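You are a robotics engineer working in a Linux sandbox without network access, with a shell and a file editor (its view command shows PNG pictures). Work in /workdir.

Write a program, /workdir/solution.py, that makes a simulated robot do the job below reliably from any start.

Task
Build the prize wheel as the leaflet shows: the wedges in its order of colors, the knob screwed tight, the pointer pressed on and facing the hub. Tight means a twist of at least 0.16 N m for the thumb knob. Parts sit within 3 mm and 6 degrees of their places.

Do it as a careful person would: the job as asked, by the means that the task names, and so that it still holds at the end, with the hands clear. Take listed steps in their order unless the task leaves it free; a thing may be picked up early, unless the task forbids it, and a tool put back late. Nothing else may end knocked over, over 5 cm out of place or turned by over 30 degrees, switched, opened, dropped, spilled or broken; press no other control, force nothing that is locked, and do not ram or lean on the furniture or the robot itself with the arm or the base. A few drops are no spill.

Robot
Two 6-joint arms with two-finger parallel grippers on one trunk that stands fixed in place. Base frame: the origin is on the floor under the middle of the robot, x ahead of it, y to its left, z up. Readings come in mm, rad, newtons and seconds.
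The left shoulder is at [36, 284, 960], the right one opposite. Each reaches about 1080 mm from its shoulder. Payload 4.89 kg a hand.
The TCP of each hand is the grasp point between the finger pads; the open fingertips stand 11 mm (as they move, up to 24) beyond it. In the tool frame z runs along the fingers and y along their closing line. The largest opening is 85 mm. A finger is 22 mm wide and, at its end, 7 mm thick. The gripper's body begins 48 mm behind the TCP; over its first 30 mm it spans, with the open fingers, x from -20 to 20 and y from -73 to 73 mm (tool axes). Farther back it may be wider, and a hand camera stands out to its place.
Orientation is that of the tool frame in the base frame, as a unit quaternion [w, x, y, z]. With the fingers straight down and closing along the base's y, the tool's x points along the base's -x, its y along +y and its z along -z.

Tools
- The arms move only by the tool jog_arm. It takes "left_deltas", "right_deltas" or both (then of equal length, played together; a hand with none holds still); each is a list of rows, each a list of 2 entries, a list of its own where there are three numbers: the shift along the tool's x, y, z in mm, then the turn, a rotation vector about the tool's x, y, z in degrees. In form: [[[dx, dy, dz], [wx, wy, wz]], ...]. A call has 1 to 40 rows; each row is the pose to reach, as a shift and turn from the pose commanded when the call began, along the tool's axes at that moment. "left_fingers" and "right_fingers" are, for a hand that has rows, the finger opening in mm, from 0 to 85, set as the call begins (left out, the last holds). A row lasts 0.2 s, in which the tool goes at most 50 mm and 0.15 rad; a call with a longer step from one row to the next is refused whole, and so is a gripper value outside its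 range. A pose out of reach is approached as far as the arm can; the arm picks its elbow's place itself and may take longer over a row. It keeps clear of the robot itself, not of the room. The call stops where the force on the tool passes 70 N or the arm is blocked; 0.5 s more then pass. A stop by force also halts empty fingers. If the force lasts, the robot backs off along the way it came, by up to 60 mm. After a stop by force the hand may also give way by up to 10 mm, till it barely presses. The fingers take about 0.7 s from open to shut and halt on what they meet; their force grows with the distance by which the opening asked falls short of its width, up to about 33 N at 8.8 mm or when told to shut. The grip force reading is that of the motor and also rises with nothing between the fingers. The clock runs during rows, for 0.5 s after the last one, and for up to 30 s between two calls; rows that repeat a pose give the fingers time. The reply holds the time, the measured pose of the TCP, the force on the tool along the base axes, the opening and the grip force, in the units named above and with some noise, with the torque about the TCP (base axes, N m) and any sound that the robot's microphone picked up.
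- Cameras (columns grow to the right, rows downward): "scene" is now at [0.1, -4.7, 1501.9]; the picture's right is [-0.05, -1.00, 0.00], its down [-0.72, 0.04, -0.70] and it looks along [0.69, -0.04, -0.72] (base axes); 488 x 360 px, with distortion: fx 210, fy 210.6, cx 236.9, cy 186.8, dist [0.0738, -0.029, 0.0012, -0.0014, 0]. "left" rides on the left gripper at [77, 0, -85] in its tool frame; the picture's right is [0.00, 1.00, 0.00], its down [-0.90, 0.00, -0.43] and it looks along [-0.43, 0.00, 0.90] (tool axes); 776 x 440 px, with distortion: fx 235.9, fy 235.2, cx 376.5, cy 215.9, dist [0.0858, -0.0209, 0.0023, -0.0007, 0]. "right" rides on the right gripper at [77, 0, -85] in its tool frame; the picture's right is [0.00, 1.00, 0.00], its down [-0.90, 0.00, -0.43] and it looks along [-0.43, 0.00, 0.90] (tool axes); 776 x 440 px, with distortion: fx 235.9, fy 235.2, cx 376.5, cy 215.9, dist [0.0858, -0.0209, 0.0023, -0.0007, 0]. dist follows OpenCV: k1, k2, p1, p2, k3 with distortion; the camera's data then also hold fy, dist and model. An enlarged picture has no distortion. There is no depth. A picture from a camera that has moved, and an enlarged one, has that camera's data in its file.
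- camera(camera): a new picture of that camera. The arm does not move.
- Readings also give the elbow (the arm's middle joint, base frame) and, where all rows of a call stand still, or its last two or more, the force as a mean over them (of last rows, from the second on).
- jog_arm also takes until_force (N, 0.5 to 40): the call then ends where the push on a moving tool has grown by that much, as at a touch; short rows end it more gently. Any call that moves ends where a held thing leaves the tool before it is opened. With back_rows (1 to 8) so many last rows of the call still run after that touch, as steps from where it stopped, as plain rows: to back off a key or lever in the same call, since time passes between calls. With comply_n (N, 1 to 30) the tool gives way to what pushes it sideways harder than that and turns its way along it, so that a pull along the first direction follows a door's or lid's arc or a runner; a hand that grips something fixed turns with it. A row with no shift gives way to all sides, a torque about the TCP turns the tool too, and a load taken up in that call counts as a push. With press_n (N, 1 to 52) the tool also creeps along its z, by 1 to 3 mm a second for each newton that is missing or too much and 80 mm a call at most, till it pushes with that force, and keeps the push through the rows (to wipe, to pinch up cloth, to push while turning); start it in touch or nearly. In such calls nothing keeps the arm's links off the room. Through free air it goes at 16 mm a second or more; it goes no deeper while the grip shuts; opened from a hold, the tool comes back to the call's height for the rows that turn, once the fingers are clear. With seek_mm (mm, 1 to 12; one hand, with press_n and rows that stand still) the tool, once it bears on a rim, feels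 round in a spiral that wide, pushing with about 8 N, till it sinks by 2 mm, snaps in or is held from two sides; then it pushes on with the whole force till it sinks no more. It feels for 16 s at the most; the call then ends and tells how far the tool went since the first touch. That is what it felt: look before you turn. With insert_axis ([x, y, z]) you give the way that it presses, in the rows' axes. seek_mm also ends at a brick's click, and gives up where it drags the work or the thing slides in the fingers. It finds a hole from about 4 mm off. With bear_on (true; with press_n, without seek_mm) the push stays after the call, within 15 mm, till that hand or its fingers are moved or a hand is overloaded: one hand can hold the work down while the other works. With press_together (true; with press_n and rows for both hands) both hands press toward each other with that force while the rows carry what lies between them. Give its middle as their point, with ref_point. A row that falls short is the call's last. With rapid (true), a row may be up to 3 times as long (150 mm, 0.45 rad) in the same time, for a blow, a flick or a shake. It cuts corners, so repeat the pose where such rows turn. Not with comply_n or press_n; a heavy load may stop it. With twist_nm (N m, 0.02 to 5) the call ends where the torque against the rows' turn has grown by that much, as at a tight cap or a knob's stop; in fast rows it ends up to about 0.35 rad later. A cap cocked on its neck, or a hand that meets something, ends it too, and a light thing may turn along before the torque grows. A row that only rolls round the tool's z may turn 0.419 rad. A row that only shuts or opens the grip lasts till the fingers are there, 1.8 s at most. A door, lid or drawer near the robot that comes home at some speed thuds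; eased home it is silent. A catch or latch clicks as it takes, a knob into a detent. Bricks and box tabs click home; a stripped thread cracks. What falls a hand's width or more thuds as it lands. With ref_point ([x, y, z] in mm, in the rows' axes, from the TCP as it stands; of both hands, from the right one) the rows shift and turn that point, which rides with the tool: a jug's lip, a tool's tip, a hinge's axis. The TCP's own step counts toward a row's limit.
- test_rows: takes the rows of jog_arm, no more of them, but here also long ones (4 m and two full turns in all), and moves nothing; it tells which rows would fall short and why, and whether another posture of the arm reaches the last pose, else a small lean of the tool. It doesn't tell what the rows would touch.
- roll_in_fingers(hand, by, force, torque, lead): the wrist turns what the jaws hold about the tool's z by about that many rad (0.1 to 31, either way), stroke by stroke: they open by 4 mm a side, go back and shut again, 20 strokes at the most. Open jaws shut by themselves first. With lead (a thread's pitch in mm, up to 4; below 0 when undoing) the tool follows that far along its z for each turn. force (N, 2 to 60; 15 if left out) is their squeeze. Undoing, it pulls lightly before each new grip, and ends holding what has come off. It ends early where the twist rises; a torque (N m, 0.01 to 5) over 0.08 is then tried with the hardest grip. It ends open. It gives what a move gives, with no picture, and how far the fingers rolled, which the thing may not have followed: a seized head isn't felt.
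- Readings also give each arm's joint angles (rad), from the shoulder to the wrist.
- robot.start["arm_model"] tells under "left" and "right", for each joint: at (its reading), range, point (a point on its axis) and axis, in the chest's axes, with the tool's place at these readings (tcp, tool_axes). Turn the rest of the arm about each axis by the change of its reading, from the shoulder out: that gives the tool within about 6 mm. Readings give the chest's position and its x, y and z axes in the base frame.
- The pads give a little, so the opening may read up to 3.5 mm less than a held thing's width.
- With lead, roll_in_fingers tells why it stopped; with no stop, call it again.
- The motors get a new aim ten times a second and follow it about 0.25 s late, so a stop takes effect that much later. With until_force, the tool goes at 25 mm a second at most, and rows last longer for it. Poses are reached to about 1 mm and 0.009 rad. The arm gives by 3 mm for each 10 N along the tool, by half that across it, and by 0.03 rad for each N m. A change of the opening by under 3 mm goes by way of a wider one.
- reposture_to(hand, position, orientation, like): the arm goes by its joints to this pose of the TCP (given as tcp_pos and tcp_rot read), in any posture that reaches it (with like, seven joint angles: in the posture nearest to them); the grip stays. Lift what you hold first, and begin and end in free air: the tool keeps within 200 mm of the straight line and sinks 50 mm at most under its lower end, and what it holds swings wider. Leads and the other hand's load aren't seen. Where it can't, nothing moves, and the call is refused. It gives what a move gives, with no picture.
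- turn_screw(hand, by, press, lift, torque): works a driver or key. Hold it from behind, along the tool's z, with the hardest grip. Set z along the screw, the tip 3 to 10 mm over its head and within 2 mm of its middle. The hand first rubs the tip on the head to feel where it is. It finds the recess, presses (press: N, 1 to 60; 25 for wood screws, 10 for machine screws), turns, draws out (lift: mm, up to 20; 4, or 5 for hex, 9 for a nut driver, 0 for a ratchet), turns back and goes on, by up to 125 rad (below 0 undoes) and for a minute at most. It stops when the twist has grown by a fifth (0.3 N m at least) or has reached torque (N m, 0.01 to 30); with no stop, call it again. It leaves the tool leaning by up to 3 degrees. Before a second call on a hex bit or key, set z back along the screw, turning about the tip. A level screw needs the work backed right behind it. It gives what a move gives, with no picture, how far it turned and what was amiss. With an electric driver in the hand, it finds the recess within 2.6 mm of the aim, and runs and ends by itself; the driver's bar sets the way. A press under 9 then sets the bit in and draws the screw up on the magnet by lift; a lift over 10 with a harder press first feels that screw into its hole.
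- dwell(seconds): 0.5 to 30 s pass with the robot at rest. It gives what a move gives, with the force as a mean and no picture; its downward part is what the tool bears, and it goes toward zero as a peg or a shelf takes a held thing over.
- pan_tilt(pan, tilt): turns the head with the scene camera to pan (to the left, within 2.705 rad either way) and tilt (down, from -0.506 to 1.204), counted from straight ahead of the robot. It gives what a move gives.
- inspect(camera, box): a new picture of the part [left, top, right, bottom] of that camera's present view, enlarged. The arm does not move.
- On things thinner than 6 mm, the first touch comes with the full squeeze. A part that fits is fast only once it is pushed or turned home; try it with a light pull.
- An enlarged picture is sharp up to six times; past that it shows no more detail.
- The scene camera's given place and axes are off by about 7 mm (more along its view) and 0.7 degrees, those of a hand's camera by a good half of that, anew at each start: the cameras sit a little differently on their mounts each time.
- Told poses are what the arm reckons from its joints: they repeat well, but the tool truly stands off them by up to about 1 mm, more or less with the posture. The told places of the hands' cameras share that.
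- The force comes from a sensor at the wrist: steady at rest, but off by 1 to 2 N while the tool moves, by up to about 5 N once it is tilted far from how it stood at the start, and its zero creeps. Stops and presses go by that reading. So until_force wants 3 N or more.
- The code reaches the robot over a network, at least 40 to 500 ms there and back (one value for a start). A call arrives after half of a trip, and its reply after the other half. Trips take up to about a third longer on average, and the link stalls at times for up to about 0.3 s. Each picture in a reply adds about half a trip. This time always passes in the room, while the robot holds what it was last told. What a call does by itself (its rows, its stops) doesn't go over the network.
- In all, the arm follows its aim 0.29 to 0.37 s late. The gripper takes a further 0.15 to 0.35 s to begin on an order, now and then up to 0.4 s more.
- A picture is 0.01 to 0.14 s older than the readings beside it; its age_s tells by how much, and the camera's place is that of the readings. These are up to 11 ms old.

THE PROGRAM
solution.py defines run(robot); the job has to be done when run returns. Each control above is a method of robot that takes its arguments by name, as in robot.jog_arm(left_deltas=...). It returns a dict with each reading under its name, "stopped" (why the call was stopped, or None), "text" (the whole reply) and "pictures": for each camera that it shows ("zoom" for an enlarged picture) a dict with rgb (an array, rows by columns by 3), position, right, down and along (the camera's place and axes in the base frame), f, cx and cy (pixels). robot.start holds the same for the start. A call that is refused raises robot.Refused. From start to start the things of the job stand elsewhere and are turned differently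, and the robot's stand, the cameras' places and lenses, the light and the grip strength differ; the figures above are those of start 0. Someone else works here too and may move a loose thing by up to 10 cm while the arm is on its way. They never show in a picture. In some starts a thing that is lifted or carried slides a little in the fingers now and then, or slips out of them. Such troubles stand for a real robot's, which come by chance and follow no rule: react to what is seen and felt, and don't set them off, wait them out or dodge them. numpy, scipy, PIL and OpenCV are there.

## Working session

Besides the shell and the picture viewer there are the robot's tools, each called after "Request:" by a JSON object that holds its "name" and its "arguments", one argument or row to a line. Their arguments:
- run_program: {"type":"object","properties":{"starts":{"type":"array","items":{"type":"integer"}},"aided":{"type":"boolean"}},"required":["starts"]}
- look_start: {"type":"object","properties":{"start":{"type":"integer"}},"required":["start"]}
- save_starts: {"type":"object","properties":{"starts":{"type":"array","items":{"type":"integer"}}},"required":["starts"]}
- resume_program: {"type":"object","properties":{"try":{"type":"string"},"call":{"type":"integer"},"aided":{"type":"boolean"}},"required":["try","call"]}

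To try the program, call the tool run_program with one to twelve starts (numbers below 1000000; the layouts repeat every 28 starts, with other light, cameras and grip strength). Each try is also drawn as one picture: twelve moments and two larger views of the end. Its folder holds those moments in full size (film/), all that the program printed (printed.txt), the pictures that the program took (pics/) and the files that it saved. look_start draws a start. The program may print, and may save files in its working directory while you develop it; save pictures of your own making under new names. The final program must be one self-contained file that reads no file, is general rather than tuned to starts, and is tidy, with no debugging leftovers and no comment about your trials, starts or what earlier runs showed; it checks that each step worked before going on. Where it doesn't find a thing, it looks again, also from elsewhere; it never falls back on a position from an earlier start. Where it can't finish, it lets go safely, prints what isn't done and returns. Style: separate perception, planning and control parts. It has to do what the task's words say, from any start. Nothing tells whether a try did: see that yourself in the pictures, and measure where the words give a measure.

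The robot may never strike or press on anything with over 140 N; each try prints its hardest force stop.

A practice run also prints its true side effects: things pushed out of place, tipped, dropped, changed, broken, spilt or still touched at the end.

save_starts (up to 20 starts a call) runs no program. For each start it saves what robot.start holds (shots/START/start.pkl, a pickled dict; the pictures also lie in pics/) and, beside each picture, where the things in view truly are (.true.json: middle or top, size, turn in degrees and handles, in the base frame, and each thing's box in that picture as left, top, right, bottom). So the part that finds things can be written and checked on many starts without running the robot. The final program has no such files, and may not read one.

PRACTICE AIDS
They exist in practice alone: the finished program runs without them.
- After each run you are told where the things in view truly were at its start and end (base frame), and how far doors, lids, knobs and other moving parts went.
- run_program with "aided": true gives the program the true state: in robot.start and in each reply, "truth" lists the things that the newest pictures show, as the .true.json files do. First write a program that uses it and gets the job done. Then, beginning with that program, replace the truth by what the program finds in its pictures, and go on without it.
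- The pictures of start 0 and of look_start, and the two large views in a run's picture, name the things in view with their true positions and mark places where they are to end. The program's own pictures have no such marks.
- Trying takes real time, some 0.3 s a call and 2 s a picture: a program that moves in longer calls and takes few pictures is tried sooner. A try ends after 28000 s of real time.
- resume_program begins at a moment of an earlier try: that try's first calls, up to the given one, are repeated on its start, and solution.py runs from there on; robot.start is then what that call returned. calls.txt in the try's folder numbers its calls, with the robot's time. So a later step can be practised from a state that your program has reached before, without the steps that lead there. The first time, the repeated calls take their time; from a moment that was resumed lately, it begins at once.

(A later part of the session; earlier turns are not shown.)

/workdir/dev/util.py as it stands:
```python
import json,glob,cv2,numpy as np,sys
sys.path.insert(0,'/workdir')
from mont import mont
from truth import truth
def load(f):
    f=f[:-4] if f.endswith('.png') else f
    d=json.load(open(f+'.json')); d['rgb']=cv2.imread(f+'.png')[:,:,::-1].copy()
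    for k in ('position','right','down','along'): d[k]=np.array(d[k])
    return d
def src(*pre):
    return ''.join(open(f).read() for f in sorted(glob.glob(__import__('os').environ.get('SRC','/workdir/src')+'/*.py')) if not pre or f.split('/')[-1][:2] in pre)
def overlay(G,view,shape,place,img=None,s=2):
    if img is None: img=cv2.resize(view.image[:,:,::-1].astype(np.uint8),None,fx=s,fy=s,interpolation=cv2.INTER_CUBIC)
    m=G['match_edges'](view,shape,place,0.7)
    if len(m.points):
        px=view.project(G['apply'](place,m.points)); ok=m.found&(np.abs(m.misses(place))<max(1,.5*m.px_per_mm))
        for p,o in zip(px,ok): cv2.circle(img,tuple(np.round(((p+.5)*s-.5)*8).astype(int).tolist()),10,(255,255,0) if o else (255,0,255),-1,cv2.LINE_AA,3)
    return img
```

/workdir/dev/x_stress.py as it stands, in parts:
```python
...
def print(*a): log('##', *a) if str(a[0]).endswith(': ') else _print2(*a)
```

```bash
cd /workdir; cat src/70_arm.py; cat src/20_kit.py | head -200
```

```text
# ======================================================================
# Control
# ======================================================================

TOUCH_FORCE, PULL_FORCE = 5.0, 1.5
PATCHES = np.array([[830, 460], [830, 0], [830, -460]])    # together all that the arms reach
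PATCH_SIZE = (700, 580)
# The views that calibrate a hand's camera: step to the side, distance, swivel and lean.
VANTAGES = ((0, 150, 0, 0), (0, 70, -90, 0), (70, 60, 0, -15),
            (0, 70, 90, 0), (-70, 60, 0, 0), (0, 90, 0, 25))


class Eye:
    """A camera, with what has been learnt of its mount and its colours."""

    def __init__(self, robot, name, carrier=np.eye(4)):
        picture = robot.start["pictures"][name]
        self.robot, self.name, self.lens = robot, name, Lens(picture)
        self.bracket = inv(carrier) @ told_pose(picture)
        self.mount, self.balance = np.eye(4), np.ones(3)

    def look(self, points, carrier=np.eye(4)):
        """An enlarged view that takes in the points."""
        pixels = self.lens.project(apply(inv(carrier @ self.bracket @ self.mount), points))
        low = np.clip(pixels.min(0), 0, self.lens.size * 5 // 6)
        high = np.clip(pixels.max(0), low + 20, self.lens.size)
        reply = self.robot.inspect(camera=self.name, box=[int(edge) for edge in (*low, *high)])
        return View(reply["pictures"]["zoom"], self.mount, self.balance)


class Arm:
    """One arm with its gripper and its camera."""

    def __init__(self, robot, side, bench):
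        self.robot, self.side, self.bench = robot, side, bench
        self.reply = robot.start
        self.aim = self.pose    # the commanded pose, from which rows count
        self.order = None       # the commanded opening
        self.load = None        # the part in the fingers
        self.hold = None        # its pose in the tool frame
        self.width = 0.0        # its width between the pads
        self.eye = Eye(robot, side, self.pose)

    def reading(self, name):
        return np.array(self.reply[f"{self.side}_{name}"], float)

    @property
    def pose(self):
        rotation = Rotation.from_quat(np.roll(self.reading("tcp_rot"), -1))
        return pose(self.reading("tcp_pos"), rotation.as_matrix())

    @property
    def gap(self):
        return float(self.reading("finger_gap"))

    def look(self, points):
        return self.eye.look(points, self.pose).behind(hand_solids(self.gap, self.pose))

    def jog(self, tools, gap=None, **options):
        """One call, with a row for each pose."""
        rows = [step_of(inv(self.aim) @ tool).reshape(2, 3).tolist() for tool in tools]
        if gap not in (None, self.order):
            self.order = options[f"{self.side}_fingers"] = float(gap)
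        self.reply = self.robot.jog_arm(**{f"{self.side}_deltas": rows}, **options)
        error = step_of(inv(tools[-1]) @ self.pose)
        arrived = not self.reply["stopped"] and norm(error) < 2
        self.aim = tools[-1] @ motion(error * (0.25 if arrived else 1))
        self.listen()
        if self.load:
            self.load.place = self.pose @ self.hold
            if abs(self.gap - self.width + 1) > 4:
                self.load = None
                raise Setback("the fingers don't hold it")

    def listen(self):
        """The pointer snaps as it takes on its post, and pops as it comes loose."""
        heard = self.reply.get("heard") or ""
        if "snap" in heard or "pop" in heard:
            self.bench.pointer_fast = "pop" not in heard

    def follow(self, tools, gap=None, **options):
        """Runs through the poses. Tells whether nothing stopped it."""
        while tools:
            turns = [angle_between(self.aim, tool) for tool in tools[:40]]
            count = next((k + 1 for k, angle in enumerate(turns) if angle > 150), len(turns))
            self.jog(tools[:count], gap, **options)
            if self.reply["stopped"]:
                return False
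            tools = tools[count:]
        return True

    def probe(self, end, stride=STRIDE, force=2 * TOUCH_FORCE):
        """Goes straight to the end, unless it touches something. Tells whether it got there."""
        return self.follow(glide(self.side, self.aim, end, stride) + [end], until_force=force)

    def move(self, end):
        if not self.probe(end):
            raise Setback(f"the {self.side} hand met something")

    def lower(self, end, stride=5.0, beyond=0.0, force=TOUCH_FORCE):
        """Sinks to the end, or that much beyond, unless it touches. Gives the height left."""
        self.follow(glide(self.side, self.aim, raised(end, -beyond), stride), until_force=force)
        return self.pose[2, 3] - end[2, 3]

    def travel(self, end, gap=None):
        """Goes to the end by a clear route."""
        balls = np.vstack([hand_balls(self.gap), hand_balls(gap or self.gap)])
        if self.load:
            balls = np.vstack([balls, load_balls(self.load.kind, self.hold)])
        route = plan_route(self.bench, self.side, self.aim, end, balls, self.load)
        if self.follow(route, gap) and mismatch(end, self.pose) > 2:
            self.move(end)
        if mismatch(end, self.pose) > 5:
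            raise Setback(f"the {self.side} arm fell short ({self.reply['stopped']})")

    def face(self, point, distance, swivel=0, lean=0):
        """Takes the open hand to where its camera sees the point."""
        self.travel(plan_lookout(self.bench, self.side, point, distance, swivel, lean), WIDE_OPEN)

    def seize(self, part, width, gap=0):
        self.load, self.hold, self.width = part, inv(self.pose) @ part.place, width
        self.grip(gap)

    def twist_about(self, point):
        """The torque on the hand about the vertical through a point, in N m."""
        lever = (self.pose[:3, 3] - point) / 1000
        return (self.reading("wrist_torque") + np.cross(lever, self.reading("wrist_force")))[2]

    def settle(self):
        """Stands still for a moment, which steadies the force readings."""
        self.jog([self.aim] * 4)

    def tug(self, idle):
        """Rises in tiny steps. Tells whether the held part stands a light pull."""
        for _ in range(12):
            self.jog([raised(self.aim, 0.4)] * 3)
            if (idle - self.reading("wrist_force"))[2] > PULL_FORCE:
                return True
        return False

    def grip(self, gap):
        self.jog([self.aim], gap)

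    def release(self):
        self.load = None
        self.grip(opening_for(max(self.width, self.gap)))

    def feel_round(self):
        down = self.aim[:3, :3].T @ -UP
        self.jog([self.aim] * 8, press_n=8, seek_mm=3, insert_axis=down.tolist())
        self.aim = self.pose


class Scout:
    """Keeps the bench up to date by looking."""

    def __init__(self, robot, bench):
        self.bench, self.scene = bench, Eye(robot, "scene")
        self.arms = {side: Arm(robot, side, bench) for side in SIDES}
        self.working = None     # the arm that was taken last

    def park(self, but=None):
        for side, arm in self.arms.items():
            if side != but and apart(arm.pose, rest_pose(side)) > 10:
                arm.travel(rest_pose(side))

    def take_arm(self, side):
        """One arm works at a time."""
        self.park(but=side)
        self.working = self.arms[side]
        return self.working

    def nearest_arm(self, point):
        return self.take_arm("left" if point[1] > 0 else "right")

    def take_stock(self):
        """Finds the kit, reads the leaflet and calibrates the three cameras."""
        bench = self.bench
        self.park()
        self.scene.balance = colour_balance(*self.patch(PATCHES[1]), 250)
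        self.place_table()
        if not any(part.kind is WEDGE for part in self.survey()):
            raise Setback("the kit doesn't show")
        if bench.stand.place is None:
            self.scour(bench.stand)
        self.place_leaflet()
        self.calibrate_scene([self.calibrate_hand(side) for side in SIDES])
        self.place_table()
        self.place_leaflet()
        self.learn_order()
        for part in bench.parts:
            if part.place is None:
                self.scour(part)
        bench.stand.fitted = True

    def patch(self, centre):
        return self.scene.look(at_height(rectangle(*PATCH_SIZE) + centre, TABLE_Z)), centre

    def survey(self, known=()):
        """Looks over the table from the head. Parts that don't show keep their last places."""
        bench, found = self.bench, {}
        self.park()
        patches = [self.patch(centre) for centre in PATCHES]
        for group in ([bench.stand], [bench.disc], bench.parts):
            screens = solids_of([*found, *(thing for thing in bench.all_but() if thing.fitted)])
            found |= find_parts(bench, [(view.behind(screens), centre) for view, centre in patches],
                                [part for part in group if not (part.fitted or part in found)])
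            for part in found.keys() - known:
                part.place = found[part].standing_at(TABLE_Z, part.kind)
        return found

    def place_table(self):
        view = self.scene.look(at_height(rectangle(*TABLE_SIZE + 300) + PATCHES[1], TABLE_Z))
        self.bench.table = find_table(view, PATCHES[1])
        if self.bench.table is None:
            raise Setback("the table doesn't show")

    def place_leaflet(self):
        behind = list(itertools.product((100, 450), (-330, 330), (0, 270)))
        view = self.scene.look(self.bench.stand.place[:3, 3] + behind)
        self.bench.leaflet.place = find_leaflet(view, self.bench.stand.place)
        if self.bench.leaflet.place is None:
            raise Setback("the leaflet doesn't show")

    def learn_order(self):
        """Reads the wedges' pockets. The leaflet's steps fill them clockwise from its top left."""
        bench, place = self.bench, self.bench.leaflet.place
        page = apply(place, LEAFLET.shape.points)
        pockets = read_leaflet(self.scene.look(page), place, bench.wedges)
        if not pockets:
            arm = self.nearest_arm(place[:3, 3])
            arm.face(place[:3, 3], 240, lean=45)
            pockets = read_leaflet(arm.look(page), place, bench.wedges)
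        if not pockets:
            raise Setback("the leaflet can't be read")
        bench.pockets = pockets
        bench.wedges.sort(key=lambda wedge: (3 * SECTOR - pockets[wedge]) % 360)
        print("Leaflet, clockwise:", ", ".join(wedge.name for wedge in bench.wedges))

    def calibrate_hand(self, side):
        """Looks at a near part with clear edges from several sides. Gives that part."""
        bench, arm = self.bench, self.take_arm(side)
        models = [part for part in bench.all_but()
                  if part.kind is DISC or part.kind is WEDGE and max(part.colour) > 100]
        model = min(models, key=lambda part: norm(part.place[:3, 3] - base_of(side))
                    + 150 * len(part.letdowns))
        model.letdowns.append(arm.aim)
        sightings = []
        for aside, *vantage in VANTAGES:
            centre = model.place[:3, 3]
            arm.face(centre + [0, aside, 20], *vantage)
            if not sightings:
                around = arm.look(widened(model.corners, 60))
                arm.eye.balance = colour_balance(around, centre[:2], model.kind.radius + 10)
                self.sight(arm, model, 130)
            sightings.append((model, self.sight(arm, model, 25)))
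            mount, places, misfit = calibrate(sightings)
            if misfit > 2.5:
                raise Setback(f"the {side} camera's views disagree")
            arm.eye.mount, model.place = mount, places[model]
        model.letdowns.pop()
        return model

    def calibrate_scene(self, models):
        """Fits the head's camera to the parts that the hands' cameras have measured."""
        found = self.survey(known=models)
        if not all(model in found for model in models):
            raise Setback("a part has gone out of sight")
        mount, places, misfit = calibrate(list(found.items()), known=models)
        if misfit > 3:
            raise Setback("the cameras disagree")
        self.scene.mount = mount
        for part, place in places.items():
            part.place = place

    def sight(self, arm, part, reach=15, lost=False, leeway=0.0):
        """Finds a part anew near its last place, with a hand's camera."""
        screens = solids_of(thing for thing in self.bench.assembly if thing is not part)
        view = arm.look(widened(part.corners, reach)).behind(screens)
        sighting = recognise(view, self.bench, part, reach, lost, leeway)
        if sighting is None:
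            raise Setback(f"the {part.name} is not where it was")
        part.place = sighting.place
        return sighting

    def scour(self, part, hints=()):
        """Searches with the hands' cameras, around the hinted places and then all over."""
        guesses = [shift(ahead) @ hint for ahead in (0, 60) for hint in hints if hint is not None]
        guesses += [upright(*spot, TABLE_Z) for spot in self.bench.grid(190, 80)]
        for count, guess in enumerate(guesses, len(part.letdowns)):
            arm, swivel = self.nearest_arm(guess[:3, 3]), (-50, 0, 50)[count % 3]
            part.place = guess
            try:
                for distance, reach, leeway in ((190, 110, 0.2), (80, 35, 0)):
                    arm.face(part.centre, distance, swivel)
                    self.sight(arm, part, reach, lost=True, leeway=leeway)
                return
            except Setback:
                part.place = None
        raise Setback(f"the {part.name} is nowhere to be seen")

    def look_over(self):
        """Measures the stand and the wheel from above. Gives the arm that did."""
        bench = self.bench
        arm = self.nearest_arm(bench.stand.place[:3, 3])
        arm.face(bench.stand.place[:3, 3], 150)
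        self.sight_work(arm, bench.collar, 100)
        if bench.wheel:
            self.sight_work(arm, bench.cover)
        return arm

    def sight_load(self, arm):
        """Measures how the part now sits in the fingers."""
        part = arm.load
        view = arm.look(widened(part.corners, 6))
        sighting = measure_held(view, part.kind, arm.pose, arm.hold)
        if sighting.support < 0.55 or doubt(sighting, part) > 0:
            raise Setback("it has shifted too far in the fingers")
        part.place, arm.hold = sighting.place, inv(arm.pose) @ sighting.place

    def sight_work(self, arm, part, reach=6):
        """Measures the wheel, or the stand, that the part is to go on."""
        bench = self.bench
        on_wheel = part.kind in (WEDGE, COVER, KNOB)
        group = bench.wheel if on_wheel else [bench.stand]
        others = [thing for thing in bench.all_but(*group) if thing in (*bench.assembly, part)]
        view = arm.look(widened(group[0].corners, reach)).behind(solids_of(others))
        sighting = recognise_group(view, group, TABLE_Z + on_wheel * SEATS[DISC][2, 3])
        if sighting.support < 0.45:
            raise Setback("the stand or the wheel has moved")
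        (bench.move_wheel if on_wheel else bench.move_stand)(sighting.place)


# ======================================================================
# The kit. A part's origin lies on its underside, below the place where it is gripped.
# ======================================================================

TABLE_Z, TABLE_SIZE = 740.0, np.array([700.0, 1300.0])
BOARD_TOP, AXLE_SHOULDER, AXLE_TOP = 20.0, 64.5, 75.7
POST_X, POST_TOP = 124.0, 40.0
POCKET_FLOOR, RIB_TOP, PEG_CIRCLE = 6.0, 10.0, 83.0
SECTOR = 45.0
THREAD_PITCH = 1.25

# The middle of the leaflet's face, from the middle of its foot: x to the right, y up the page.
SHEET_SIZE = (420, 298)
SHEET = turn(z=-90) @ turn(x=60) @ shift(y=SHEET_SIZE[1] / 2)

TABLE_COLOUR = (170, 195, 175)
WEDGE_COLOURS = {
    "red": (205, 55, 50), "orange": (235, 125, 40), "yellow": (240, 205, 50),
    "green": (45, 150, 70), "blue": (40, 90, 190), "purple": (125, 60, 175),
    "white": (235, 235, 230), "black": (45, 45, 48),
}


@dataclass(eq=False)
class Pinch:
    """A way to grip a toppled part: the pads close on a frame's origin, along its y axis."""
    frame: np.ndarray
    width: float


@dataclass(eq=False)
class Kind:
    """What is known of one sort of part."""
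    shape: Shape
    plan: Shape             # level edges by which it is searched for
    footprint: np.ndarray
    period: float           # the turn after which it looks the same; 0 if round
    faces: tuple = ()       # patches of points that show its colour
    width: float = 0.0      # between the fingers
    tip_height: float = 0.0  # of the fingertips when it is gripped
    entry: float = 0.0      # its way from first touch to its seat
    drive: float = 0.0      # the last of that way, which takes screwing or pressing
    grips: tuple = tuple(range(-180, 180, 15))  # headings at which it can be gripped
    pinches: tuple = ()     # none for a part that is too flat to topple
    stances: tuple = ()     # attitudes other than upright in which it can be let go
    lettering: tuple = ()   # points on the word that is printed on its top

    @property
    def height(self):
        return self.shape.points[:, 2].max()

    @property
    def radius(self):
        return norm(self.footprint, axis=1).max()

    @property
    def corners(self):
        return np.vstack([at_height(self.footprint, z) for z in (0, self.height)])

    def middle(self):
        return (self.shape.points.min(0) + self.shape.points.max(0)) / 2

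    def size(self):
        """The radius of a ball round its middle that holds it."""
        return norm(self.shape.points - self.middle, axis=1).max()

    def foot(self, place):
        """Its lowest point at a place."""
        points = apply(place, self.shape.points)
        return points[points[:, 2].argmin()]

    def spread(self, *amounts):
        """How far a pose may be off along and about its axes; a round part's turn doesn't show."""
        return np.multiply(amounts, [1, 1, 1, 1, 1, self.period > 0])

    def lookalikes(self, place):
        """The poses in which the plan looks as it does at this place."""
        middle = self.plan.points.mean(0)
        return [place @ shift(*middle) @ turn(z=angle) @ shift(*-middle)
                for angle in np.arange(0, 360, min(self.period, 180))]

    def twin(self, place, like):
        """Of the poses that look the same as the place, the one turned most like the other."""
        angle = yaw_of(inv(place) @ like)
        return place @ turn(z=angle - wrap(angle, self.period or 1e-6))


def hole(radius, z, facing=1, weight=1.0):
    return loop(circle(radius, 24)[::-1], z, facing, weight=weight)


def make_stand():
    board = rectangle(250, 210) + [20, 0]
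    axle = (loop(circle(3, 24), AXLE_TOP) + loop(circle(6, 24), AXLE_SHOULDER - 0.9)
            + solid(circle(4, 12), AXLE_SHOULDER, AXLE_TOP - 1)
            + solid(circle(6, 12), BOARD_TOP, AXLE_SHOULDER - 1))
    post = rectangle(11.3, 11.3) + [POST_X, 0]
    shape = (prism(board, 0, BOARD_TOP, rounding=2.5, spacing=6) + axle
             + loop(post, POST_TOP, spacing=1.5) + solid(post, BOARD_TOP, POST_TOP))
    return Kind(shape, loop(board, BOARD_TOP - 1), board, 360)


def make_collar():
    rim = circle(25)
    shape = prism(rim, 0.8, 9.2) + hole(6.35, 9.2)
    return Kind(shape, loop(rim, 9.2) + hole(6.5, 9.2), circle(25, 16), 0,
                (at_height(circle(16), 10),), width=50, tip_height=1.5, entry=AXLE_TOP - BOARD_TOP)


def make_disc():
    rib = loop(rectangle(66, 2.9) + [58, 0], RIB_TOP, spacing=4)
    rib.edges = rib.edges[np.abs(rib.edges[:, 3]) > 0.5]
    plan = (loop(circle(100, 96), RIB_TOP, spacing=9)
            + loop(circle(95, 96)[::-1], RIB_TOP, spacing=9))
    for k in range(8):
        plan += rib.moved(turn(z=SECTOR * (k + 0.5)))
    hub = (loop(circle(20, 32), 27, rounding=0.01, spacing=4) + loop(circle(19, 32), 28, spacing=4)
           + hole(6.2, 28, weight=0.5) + solid(circle(20, 24), POCKET_FLOOR, 27))
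    return Kind(plan + hub + solid(circle(100, 32), 0, RIB_TOP), plan, circle(100, 24), SECTOR,
                width=40, tip_height=13, entry=AXLE_TOP - BOARD_TOP - 10)


def make_wedge():
    arc = 94.4 * direction(np.linspace(-21.2, 21.2, 9))
    plate = np.vstack([[[22.7, 7.1], [22.7, -7.1]], arc]) - [PEG_CIRCLE, 0]
    shape = prism(plate, 0, 8, spacing=2) + prism(circle(6, 16), 8, 26, rounding=1, foot=0.1)
    lettering = tuple(itertools.product(np.arange(44, 72, 0.5) - PEG_CIRCLE, (-2, 0, 2), [8]))
    blank = np.vstack([r * direction(np.array([-17, -13, 13, 17])) for r in range(56, 91, 5)])
    peg = np.vstack([at_height(circle(1.5, 6), z) for z in (12, 14, 16)])
    stances = tuple(turn(x=way * tilt) for tilt in (20, 40, 50, 60, 145) for way in (1, -1))
    return Kind(shape, loop(plate, 8), plate, 360, (at_height(blank - [PEG_CIRCLE, 0], 8), peg),
                width=12, tip_height=10, entry=RIB_TOP - POCKET_FLOOR, lettering=lettering,
                pinches=(Pinch(upright(-24.5, 0, 2, 90), 71.7),), stances=stances)


def make_cover():
    shape = prism(circle(29), 0, 16.3) + loop(circle(27.3), 18, weight=0.5) + hole(6.33, 18)
    return Kind(shape, loop(circle(28.5), 17.5) + hole(6.33, 17.5), circle(29, 16), 0,
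                (at_height(circle(18), 18),), width=58, tip_height=4, entry=AXLE_TOP - 45)


def make_knob():
    angles = np.arange(64) * 360 / 64
    lobes = direction(angles) * (15.95 + 0.8 * np.cos(np.radians(8 * angles)))[:, None]
    head = (loop(lobes, 25.3, 1, 1.0) + loop(lobes, 12.7, -1, 1.0, 0.6)
            + uprights(circle(16.75, 8), 12.7, 25.3, weight=0.6) + solid(circle(15, 16), 12.7, 25))
    neck = (loop(circle(10, 32), 0.4, -1, weight=0.6) + hole(4.7, 0.2, -1)
            + uprights(circle(10, 16), 0, 12.7, weight=0.6) + solid(circle(9.8, 16), 0.4, 12.7))
    grips = tuple(SECTOR * np.arange(-3.5, 4))
    pinches = (*(Pinch(upright(0, 0, 19, yaw), 32) for yaw in grips[:4]),
               Pinch(shift(z=12.7) @ turn(x=90), 25))
    return Kind(head + neck, loop(lobes, 22), circle(17, 16), SECTOR, (at_height(circle(8), 22),),
                width=32, tip_height=11, entry=AXLE_TOP - AXLE_SHOULDER, drive=7.5, grips=grips,
                pinches=pinches, stances=tuple(turn(x=90) @ turn(z=yaw) for yaw in grips))


def make_pointer():
    nose = np.array([[-12, 10.7], [-45.7, 0], [-12, -10.7]])
    outline = np.vstack([nose, [[12, -12], [12, 12]]])
    beak = prism(nose, 46.7, 51.7, foot=1.0)
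    beak.edges = beak.edges[beak.edges[:, 0] < -12.5]
    shape = prism(rectangle(24, 24), 0, 52, rounding=1.5, foot=0.8) + beak
    pinches = (*(Pinch(upright(0, 0, z, yaw), 24) for z in (10, 18, 30) for yaw in (0, 90)),
               Pinch(shift(z=26) @ turn(x=90), 52))
    return Kind(shape, loop(outline, 51.5), outline, 360, (at_height(circle(6), 45),),
                width=24, tip_height=30, entry=POST_TOP - BOARD_TOP, drive=2, grips=(0, 180),
                pinches=pinches, stances=(turn(x=90), turn(x=-90), turn(y=90)))


def make_leaflet():
    sheet = rectangle(*SHEET_SIZE)
    shape = (loop(sheet, 0, spacing=10) + solid(sheet, -60, 0)).moved(SHEET)
    return Kind(shape, shape, rectangle(170, SHEET_SIZE[0]) + [85, 0], 360)


LEAFLET = make_leaflet()
STAND, COLLAR, DISC, WEDGE = make_stand(), make_collar(), make_disc(), make_wedge()
COVER, KNOB, POINTER = make_cover(), make_knob(), make_pointer()

# Where the parts belong, in the stand's frame.
SEATS = {COLLAR: shift(z=BOARD_TOP), DISC: shift(z=BOARD_TOP + 10), COVER: shift(z=45),
         KNOB: shift(z=AXLE_SHOULDER), POINTER: shift(POST_X, 0, BOARD_TOP)}


@dataclass(eq=False)
class Part:
    name: str
    kind: Kind
    colour: tuple = None
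    place: np.ndarray = None
    fitted: bool = False
    letdowns: list = field(default_factory=list)    # tool poses at which work on it went wrong

    @property
    def corners(self):
        return apply(self.place, self.kind.corners)

    @property
```

```bash
cd /workdir; sed -n 215,330p runs/034_start5603/calls.txt | cut -c1-170; ls runs/034_start5603/pics | grep -v json | tr '\n' ' '
```

```text
215 439.1 s jog_arm
216 444.0 s jog_arm
217 444.3 s inspect
218 444.7 s inspect
219 447.3 s jog_arm
220 447.6 s inspect
221 448.0 s inspect
222 450.0 s jog_arm
223 452.0 s jog_arm
224 453.5 s jog_arm
225 456.1 s jog_arm
226 456.4 s inspect
227 456.8 s inspect
228 460.4 s jog_arm
229 460.7 s inspect
230 462.7 s jog_arm
231 464.7 s jog_arm
232 466.1 s jog_arm
233 467.7 s jog_arm
234 473.5 s jog_arm
235 473.7 s inspect
236 474.1 s inspect
237 476.8 s jog_arm
238 477.0 s inspect
239 477.4 s inspect
240 479.5 s jog_arm
241 481.6 s jog_arm
242 483.2 s jog_arm
243 485.9 s jog_arm
244 486.1 s inspect
245 486.6 s inspect
246 492.1 s jog_arm
247 492.3 s inspect
248 492.7 s inspect
249 493.0 s inspect
250 510.1 s jog_arm
251 510.3 s inspect
252 510.7 s inspect
253 516.0 s jog_arm
254 520.6 s jog_arm
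255 520.9 s inspect
256 523.3 s jog_arm
257 523.6 s inspect
258 530.8 s jog_arm
259 535.5 s jog_arm
260 535.7 s inspect
261 536.2 s inspect
262 537.1 s inspect
263 537.6 s inspect
264 538.0 s inspect
265 538.4 s inspect
266 538.9 s inspect
267 539.3 s inspect
268 539.7 s inspect
269 540.2 s inspect
270 545.0 s jog_arm
271 549.5 s jog_arm
272 549.7 s inspect
273 552.1 s jog_arm
274 552.4 s inspect
275 559.7 s jog_arm
276 564.3 s jog_arm
277 564.6 s inspect
278 566.5 s jog_arm
279 568.5 s jog_arm
280 570.6 s jog_arm
281 572.1 s jog_arm
282 575.9 s jog_arm
283 576.1 s inspect
284 576.5 s inspect
285 578.3 s jog_arm
286 578.5 s inspect
287 579.0 s inspect
288 581.0 s jog_arm
289 584.8 s jog_arm
290 586.3 s jog_arm
291 588.9 s jog_arm
292 589.1 s inspect
293 589.6 s inspect
294 594.9 s jog_arm
295 595.1 s inspect
296 595.5 s inspect
297 595.9 s inspect
298 606.9 s jog_arm
299 607.1 s inspect
300 607.5 s inspect
301 610.7 s jog_arm
302 610.9 s inspect
303 617.7 s jog_arm
304 617.9 s inspect
305 623.6 s jog_arm
306 623.8 s inspect
307 626.8 s jog_arm
308 627.1 s inspect
309 629.0 s jog_arm
310 631.1 s jog_arm
311 633.3 s jog_arm
312 634.8 s jog_arm
313 637.9 s jog_arm
314 638.2 s inspect
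315 638.6 s inspect
316 640.7 s jog_arm
317 640.9 s inspect
318 641.3 s inspect
319 643.4 s jog_arm
320 647.3 s jog_arm
321 648.9 s jog_arm
322 651.5 s jog_arm
323 651.8 s inspect
324 652.2 s inspect
325 657.6 s jog_arm
326 659.0 s jog_arm
327 659.2 s inspect
328 659.6 s inspect
329 660.0 s inspect
330 671.5 s jog_arm
000_left.png 000_right.png 000_scene.png 004_zoom.png 005_zoom.png 006_zoom.png 007_zoom.png 008_zoom.png 009_zoom.png 013_zoom.png 014_zoom.png 015_zoom.png 018_zoom.png 020_zoom.png 023_zoom.png 025_zoom.png 028_zoom.png 032_zoom.png 033_zoom.png 034_zoom.png 037_zoom.png 040_zoom.png 042_zoom.png 045_zoom.png 047_zoom.png 050_zoom.png 051_zoom.png 052_zoom.png 053_zoom.png 055_zoom.png 056_zoom.png 058_zoom.png 066_zoom.png 067_zoom.png 069_zoom.png 070_zoom.png 077_zoom.png 078_zoom.png 083_zoom.png 091_zoom.png 093_zoom.png 101_zoom.png 105_zoom.png 112_zoom.png 113_zoom.png 116_zoom.png 117_zoom.png 122_zoom.png 123_zoom.png 126_zoom.png 138_zoom.png 142_zoom.png 149_zoom.png 150_zoom.png 152_zoom.png 153_zoom.png 158_zoom.png 159_zoom.png 163_zoom.png 170_zoom.png 171_zoom.png 173_zoom.png 174_zoom.png 179_zoom.png 180_zoom.png 182_zoom.png 189_zoom.png 190_zoom.png 192_zoom.png 193_zoom.png 199_zoom.png 200_zoom.png 202_zoom.png 209_zoom.png 210_zoom.png 212_zoom.png 213_zoom.png 215_zoom.png 216_zoom.png 221_zoom.png 222_zoom.png 225_zoom.png 232_zoom.png 233_zoom.png 236_zoom.png 237_zoom.png 242_zoom.png 243_zoom.png 245_zoom.png 252_zoom.png 253_zoom.png 255_zoom.png 256_zoom.png 261_zoom.png 262_zoom.png 264_zoom.png 271_zoom.png 272_zoom.png 274_zoom.png 275_zoom.png 280_zoom.png 281_zoom.png 283_zoom.png 285_zoom.png 286_zoom.png 288_zoom.png 289_zoom.png 293_zoom.png 295_zoom.png 298_zoom.png 299_zoom.png 300_zoom.png 301_zoom.png 302_zoom.png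 303_zoom.png 304_zoom.png 305_zoom.png 306_zoom.png 307_zoom.png 311_zoom.png 313_zoom.png 316_zoom.png 322_zoom.png 323_zoom.png 325_zoom.png 327_zoom.png 332_zoom.png 333_zoom.png 335_zoom.png 336_zoom.png 337_zoom.png 339_zoom.png 340_zoom.png 343_zoom.png 345_zoom.png 347_zoom.png 349_zoom.png 355_zoom.png 356_zoom.png 358_zoom.png 359_zoom.png 365_zoom.png 366_zoom.png 369_zoom.png 370_zoom.png 371_zoom.png 373_zoom.png 374_zoom.png 376_zoom.png 379_zoom.png 381_zoom.png 383_zoom.png 385_zoom.png 391_zoom.png 392_zoom.png 398_zoom.png 399_zoom.png 402_zoom.png 403_zoom.png 404_zoom.png 407_zoom.png 408_zoom.png 410_zoom.png 412_zoom.png 415_zoom.png 417_zoom.png 423_zoom.png 424_zoom.png 429_zoom.png 430_zoom.png 433_zoom.png 434_zoom.png 435_zoom.png 439_zoom.png 440_zoom.png 442_zoom.png 444_zoom.png 446_zoom.png 448_zoom.png 454_zoom.png 455_zoom.png 457_zoom.png 458_zoom.png 464_zoom.png 465_zoom.png 468_zoom.png 469_zoom.png 470_zoom.png 472_zoom.png 473_zoom.png 475_zoom.png 477_zoom.png 479_zoom.png 482_zoom.png 484_zoom.png 490_zoom.png 491_zoom.png 498_zoom.png 499_zoom.png 501_zoom.png 502_zoom.png 503_zoom.png 506_zoom.png 507_zoom.png 509_zoom.png 511_zoom.png 513_zoom.png 515_zoom.png 522_zoom.png 523_zoom.png 525_zoom.png 526_zoom.png 532_zoom.png 533_zoom.png 536_zoom.png 537_zoom.png 538_zoom.png 540_zoom.png 541_zoom.png 543_zoom.png 545_zoom.png 547_zoom.png 551_zoom.png 557_zoom.png 558_zoom.png 560_zoom.png 561_zoom.png 566_zoom.png 567_zoom.png 
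```

```bash
cd /workdir; python3 - <<'E'
import glob,os,json
d='runs/034_start5603'
calls=[l.split() for l in open(d+'/calls.txt') if l[0].isdigit()]
ins=[c[0] for c in calls if c[-1]=='inspect']
pics=sorted(glob.glob(d+'/pics/*_zoom.png'))
print(len(ins),len(pics))
for c,p in zip(ins,pics):
    if 214<int(c)<330:
        j=json.load(open(p[:-4]+'.json'))
        print(c,os.path.basename(p),[round(x) for x in j['position']])
E
cat dev/t19.py; cat mont.py; sed -n 200,311p src/20_kit.py
```

```text
226 226
217 252_zoom.png [826, -91, 933]
218 253_zoom.png [826, -91, 933]
220 255_zoom.png [824, -89, 908]
221 256_zoom.png [824, -89, 908]
226 261_zoom.png [825, -89, 934]
227 262_zoom.png [825, -89, 933]
229 264_zoom.png [824, -350, 886]
235 271_zoom.png [818, -56, 919]
236 272_zoom.png [818, -56, 919]
238 274_zoom.png [819, -54, 895]
239 275_zoom.png [819, -54, 896]
244 280_zoom.png [818, -53, 921]
245 281_zoom.png [818, -53, 921]
247 283_zoom.png [2, -12, 1506]
248 285_zoom.png [2, -12, 1506]
249 286_zoom.png [2, -12, 1506]
251 288_zoom.png [794, -110, 966]
252 289_zoom.png [794, -110, 966]
255 293_zoom.png [772, 46, 1049]
257 295_zoom.png [790, 39, 940]
260 298_zoom.png [794, -110, 965]
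261 299_zoom.png [794, -110, 965]
262 300_zoom.png [794, -110, 965]
263 301_zoom.png [794, -110, 965]
264 302_zoom.png [794, -110, 965]
265 303_zoom.png [794, -110, 965]
266 304_zoom.png [794, -110, 965]
267 305_zoom.png [794, -110, 965]
268 306_zoom.png [794, -110, 965]
269 307_zoom.png [794, -110, 965]
272 311_zoom.png [773, 45, 1046]
274 313_zoom.png [789, 37, 939]
277 316_zoom.png [630, -3, 885]
283 322_zoom.png [811, -95, 940]
284 323_zoom.png [811, -96, 940]
286 325_zoom.png [811, -93, 931]
287 327_zoom.png [811, -93, 931]
292 332_zoom.png [811, -93, 934]
293 333_zoom.png [811, -93, 934]
295 335_zoom.png [2, -12, 1506]
296 336_zoom.png [2, -12, 1506]
297 337_zoom.png [2, -12, 1506]
299 339_zoom.png [795, -109, 966]
300 340_zoom.png [795, -109, 966]
302 343_zoom.png [935, -236, 929]
304 345_zoom.png [794, -46, 1064]
306 347_zoom.png [804, -43, 953]
308 349_zoom.png [804, -54, 930]
314 355_zoom.png [802, -96, 934]
315 356_zoom.png [802, -96, 934]
317 358_zoom.png [803, -95, 925]
318 359_zoom.png [803, -95, 925]
323 365_zoom.png [804, -95, 928]
324 366_zoom.png [804, -95, 928]
327 369_zoom.png [2, -12, 1506]
328 370_zoom.png [2, -12, 1506]
329 371_zoom.png [2, -12, 1506]
from p1 import *
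from cs import draw
run='031_start2849'; G=PaintField.__init__.__globals__
cam=pose([77,0,-85],np.column_stack([[0,1,0],unit(np.array([-.9,0,-.43])),unit(np.array([-.43,0,.9]))]))
b=tbench(21); W={w.name.split()[0]:w for w in b.wedges}
pic=lambda n: load('/workdir/runs/%s/pics/%03d_zoom'%(run,n))
ns=[int(f.split('/')[-1][:3]) for f in sorted(glob.glob('/workdir/runs/%s/pics/*_zoom.json'%run))]
ns=[n for n in ns[:30] if pic(n)['position'][2]<1400][8:16]
v=View(pic(ns[0])); w=min(b.wedges,key=lambda w:norm(v.project(w.centre)-v.lens.size/2)); bal=colour_balance(v,w.place[:2,3],WEDGE.radius+10); mount=np.eye(4); S=[]
for n in ns[2:]:
    S.append((w,fit(View(pic(n),mount),WEDGE.shape,w.place,WEDGE.spread(5,5,6,2,2,3)))); mount,pl,mis=calibrate(S); w.place=pl[w]
print(w.name,step_of(mount),mis,bal)
b.stand.place=upright(802.5,-13,740,-88); b.disc.place=upright(802.5,-13,770,-88)
for p in b.parts: p.place=b.seat(p); p.fitted=p is not b.pointer
def V(n,gap=85):
    v=View(pic(n),mount,bal); return v.behind(hand_solids(gap,v.told@inv(cam)))
b.move_wheel(recognise_group(V(438),b.wheel,770).place)
b.stand.fitted=True; p=b.pointer; p.place=b.seat(p); out=[]
for n,reach,lost,lee in ((440,110,True,.2),(443,35,True,0),(445,15,False,0),(447,15,False,0)):
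    v=V(n).behind(solids_of(b.assembly)); m=measure(v,p.kind,b.seat(p),b.levels(p)); r=recognise(v,b,p,reach,lost,lee)
    print(n,'tool',(v.told@inv(cam))[:3,3],round(180-tilt_of(v.told@inv(cam))))
    for x in (m,r):
        if x: print('   ',step_of(inv(b.seat(p))@x.place),'sup %.2f mis %.2f %.2f'%(x.support,misgiving(x,b,p,False),misgiving(x,b,p,True)))
    if r: p.place=r.place; out.append(draw(G,v,p.kind.shape,r.place,str(n)))
mont(out,'/tmp/m2.png',2,.8)
import sys, numpy as np, cv2
def mont(files,out,cols=2,scale=1.0):
    ims=[cv2.imread(f) if isinstance(f,str) else f for f in files]
    ims=[cv2.resize(i,None,fx=scale,fy=scale,interpolation=cv2.INTER_CUBIC if scale>1 else cv2.INTER_AREA) for i in ims]
    h=max(i.shape[0] for i in ims); w=max(i.shape[1] for i in ims)
    rows=(len(ims)+cols-1)//cols
    M=np.zeros((rows*h,cols*w,3),np.uint8)
    for k,i in enumerate(ims):
        r,c=divmod(k,cols); M[r*h:r*h+i.shape[0],c*w:c*w+i.shape[1]]=i
        if isinstance(files[k],str): cv2.putText(M,files[k].split('/')[-1][:-4],(c*w+3,r*h+12),0,0.4,(0,255,255),1)
    cv2.imwrite(out,M)
if __name__=='__main__':
    mont(sys.argv[4:],sys.argv[1],int(sys.argv[2]),float(sys.argv[3]))
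    @property
    def centre(self):
        return apply(self.place, self.kind.middle)

    @property
    def solids(self):
        into_part = inv(self.place)
        return [planes @ into_part for planes in self.kind.shape.solids]


def solids_of(things):
    return [planes for thing in things for planes in thing.solids]


def shape_of(things, frame):
    return sum((thing.kind.shape.moved(inv(frame) @ thing.place) for thing in things), Shape())


class Bench:
    """What is known of the things on the table. A place of None is an unknown place."""

    def __init__(self):
        self.leaflet = Part("leaflet", LEAFLET)
        self.stand = Part("stand", STAND, (95, 65, 45))
        self.collar = Part("collar", COLLAR, (240, 238, 222))
        self.disc = Part("disc", DISC, (170, 178, 178))
        self.wedges = [Part(f"{name} wedge", WEDGE, paint) for name, paint in WEDGE_COLOURS.items()]
        self.cover = Part("hub cover", COVER, (185, 130, 20))
        self.knob = Part("knob", KNOB, (40, 40, 40))
        self.pointer = Part("pointer", POINTER, (225, 50, 40))
        self.pockets = {}   # the bearing of each wedge's pocket on the disc
        self.table = None   # the middle of the table, which stands square to the robot
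        self.pointer_fast = False

    @property
    def left_edge(self):
        """The y of the table's left edge, along which a wall runs."""
        return self.table[1] + TABLE_SIZE[1] / 2

    def inset(self, points):
        """How far points lie inside the table's edges."""
        return (TABLE_SIZE / 2 - np.abs(points[..., :2] - self.table)).min(-1)

    def grid(self, spacing, inset):
        """Points all over the table."""
        axes = (np.arange(inset - half, half - inset + 1, spacing) for half in TABLE_SIZE / 2)
        return self.table + list(itertools.product(*axes))

    @property
    def parts(self):
        """The parts in the order of the leaflet's steps."""
        return [self.collar, self.disc, *self.wedges, self.cover, self.knob, self.pointer]

    @property
    def loose(self):
        return [part for part in self.parts if not part.fitted]

    @property
    def assembly(self):
        return [self.stand] + [part for part in self.parts if part.fitted]

    @property
    def wheel(self):
        return [part for part in (self.disc, *self.wedges, self.cover) if part.fitted]

    def all_but(self, *others):
        return [thing for thing in (self.leaflet, self.stand, *self.parts)
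                if thing.place is not None and thing not in others]

    def clearance(self, part, place):
        """How far the part, at a place, would be above what is under it."""
        points = apply(place, part.kind.shape.points)
        ground, sky = np.full(len(points), TABLE_Z), 200 * UP
        for planes in solids_of(self.all_but(part)):
            enter, leave = passage(at_height(points[:, :2], TABLE_Z), sky, planes)
            ground = np.maximum(ground, TABLE_Z + sky[2] * leave * (enter < leave))
        return np.percentile(points[:, 2] - ground, 5)

    def seat(self, part):
        if part.kind is WEDGE:
            return self.disc.place @ turn(z=self.pockets[part]) @ shift(PEG_CIRCLE, 0, POCKET_FLOOR)
        return self.stand.place @ SEATS[part.kind]

    def seated(self, part, place):
        base = self.disc if part.kind is WEDGE else self.stand
        return base.fitted and mismatch(part.kind.twin(self.seat(part), place), place) < 7

    def taken(self, part, place):
        """Whether another part of the same kind is known to be at that place."""
        return any(other.kind is part.kind and mismatch(other.place, place) < 30
                   for other in self.all_but(part))

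    def levels(self, part):
        """The heights on which the part is likely to rest."""
        if part.kind in (STAND, KNOB):
            return [TABLE_Z]
        seat = SEATS[DISC][2, 3] + POCKET_FLOOR if part.kind is WEDGE else SEATS[part.kind][2, 3]
        return [TABLE_Z, TABLE_Z + seat]

    def move_stand(self, place):
        change = place @ inv(self.stand.place)
        for thing in self.assembly:
            thing.place = change @ thing.place

    def move_wheel(self, place):
        self.move_stand(place @ turn(z=yaw_of(inv(place) @ self.stand.place)) @ inv(SEATS[DISC]))
        self.disc.place = place
        for wedge in self.wedges:
            if wedge.fitted:
                wedge.place = self.seat(wedge)
```

```bash
cd /workdir; P=runs/034_start5603/pics; python3 mont.py /tmp/m1.png 3 0.8 $P/264_zoom.png $P/274_zoom.png $P/280_zoom.png $P/295_zoom.png $P/307_zoom.png $P/313_zoom.png; cat dev/p1.py | head -60; cat dev/cs.py | head -40
```

```text
from util import *
import time,pickle,os
exec(src('10','20','30','40','60'))
np.set_printoptions(precision=1,suppress=True,linewidth=160)
OFF={'stand':-20,'wedge':24.5,'pointer':17}
def tplace(t): return upright(*t['centre'][:2],740,t['yaw'])@shift(OFF.get(t['name'].split()[1],0))
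def tbench(s):
    T=truth(s); b=Bench()
    for p in [b.stand]+b.parts:
        p.place=tplace([t for n,t in T.items() if p.name in n][0])
    b.leaflet.place=pickle.load(open('/workdir/dev/leaf.pkl','rb'))[s]
    b.table=find_table(View(load(f'/workdir/shots/{s}/pics/000_scene')),[830,0])
    o='yellow blue white red orange black green purple'.split()
    b.wedges.sort(key=lambda w:o.index(w.name.split()[0])); b.pockets={w:135-45*k for k,w in enumerate(b.wedges)}
    return b
W=[0,0,0]
def play(b,p,at):
    txt=''
    for k in range(5):
        m=plan_move(b,p); seat=b.seat(p); final=apart(m.goal,seat)<1
        txt+=' %s%d'%(m.side[0].upper(),round(180-tilt_of(p.place@m.grasp)))
        if tilt_of(p.place)>10: txt+='>%d(t%d)'%(round(180-tilt_of(m.goal@m.grasp)),round(tilt_of(m.goal)))
        s1,s2=at[m.side],raised(p.place@m.grasp,12)
        r=plan_route(b,m.side,s1,raised(p.place@m.grasp,hover_for(p.kind)),hand_balls(opening_for(m.width)))
        balls=np.vstack([hand_balls(m.width),load_balls(p.kind,inv(m.grasp))])
        r2=plan_route(b,m.side,s2,raised(m.goal@m.grasp,max(p.kind.entry+18,38) if final else 15),balls,p)
        for q in ([s1]+r,[s2]+r2):
            for a,c in zip(q,q[1:]): e=step_of(inv(a)@c); W[0]=max(W[0],norm(e[3:])); W[1]=max(W[1],norm(e[:3]))
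        W[2]+=len(r)+len(r2); at.update({k:rest_pose(k) for k in SIDES}); at[m.side]=raised(r2[-1],30)
        if os.environ.get('V'): print(p.name,[int((t@inv(m.grasp))[2,3]-740) for t in r2])
        p.place=seat if final else m.goal
        if not final and tilt_of(p.place)<65: p.place=upright(*p.place[:2,3],740,yaw_of(p.place))
        if final: p.fitted=True; return txt
    return txt+' NOT DONE'
if __name__=='__main__':
  for s in map(int,sys.argv[1:]) if sys.argv[1:] else range(28):
    b=tbench(s); t0=time.time(); out=[]; at={k:rest_pose(k) for k in SIDES}; W[:]=0,0,0
    for p in b.parts:
        try: txt=play(b,p,at)
        except Setback as e: txt=' FAIL '+str(e); p.place=b.seat(p); p.fitted=True
        if txt!=(' R0' if p.kind is WEDGE else ' L0'): out.append(p.name[:3]+txt)
    print(s,'%.0fs'%(time.time()-t0),np.array(W),' | '.join(out))
from util import *
import pickle,os,re,time
np.set_printoptions(precision=1,suppress=True,linewidth=200)
def cases(run):
    d='/workdir/runs/'+run
    ns=[int(l.split()[0]) for l in open(d+'/calls.txt') if 'inspect' in l]; fs=sorted(glob.glob(d+'/pics/*_zoom.png'),key=lambda f:int(os.path.basename(f).split('_')[0]))
    F=dict(zip(ns,fs))
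    for c in pickle.load(open(d+'/cases.pkl','rb')):
        c['f']=F.get(c['n']); c['run']=run
        if c['f']: yield c
def view_of(G,c):
    return G['View'](load(c['f']),c['mount'],c['balance']).behind([np.float64(s) for s in c['screens']])
def draw(G,v,shape,place,txt=''):
    img=np.ascontiguousarray(v.image[:,:,::-1]).astype(np.uint8); m=G['Matches'](v,shape,place,1)
    a=m.pair(np.zeros(len(m.points)),m.tolerance)[1]/m.weights
    for p,o in zip(m.pixels,a): cv2.circle(img,tuple(np.round(p*8).astype(int).tolist()),12,(255,255,0) if o>.5 else (255,0,255),-1,cv2.LINE_AA,3)
    cv2.putText(img,txt,(4,20),0,.7,(0,255,255),2); return img
```

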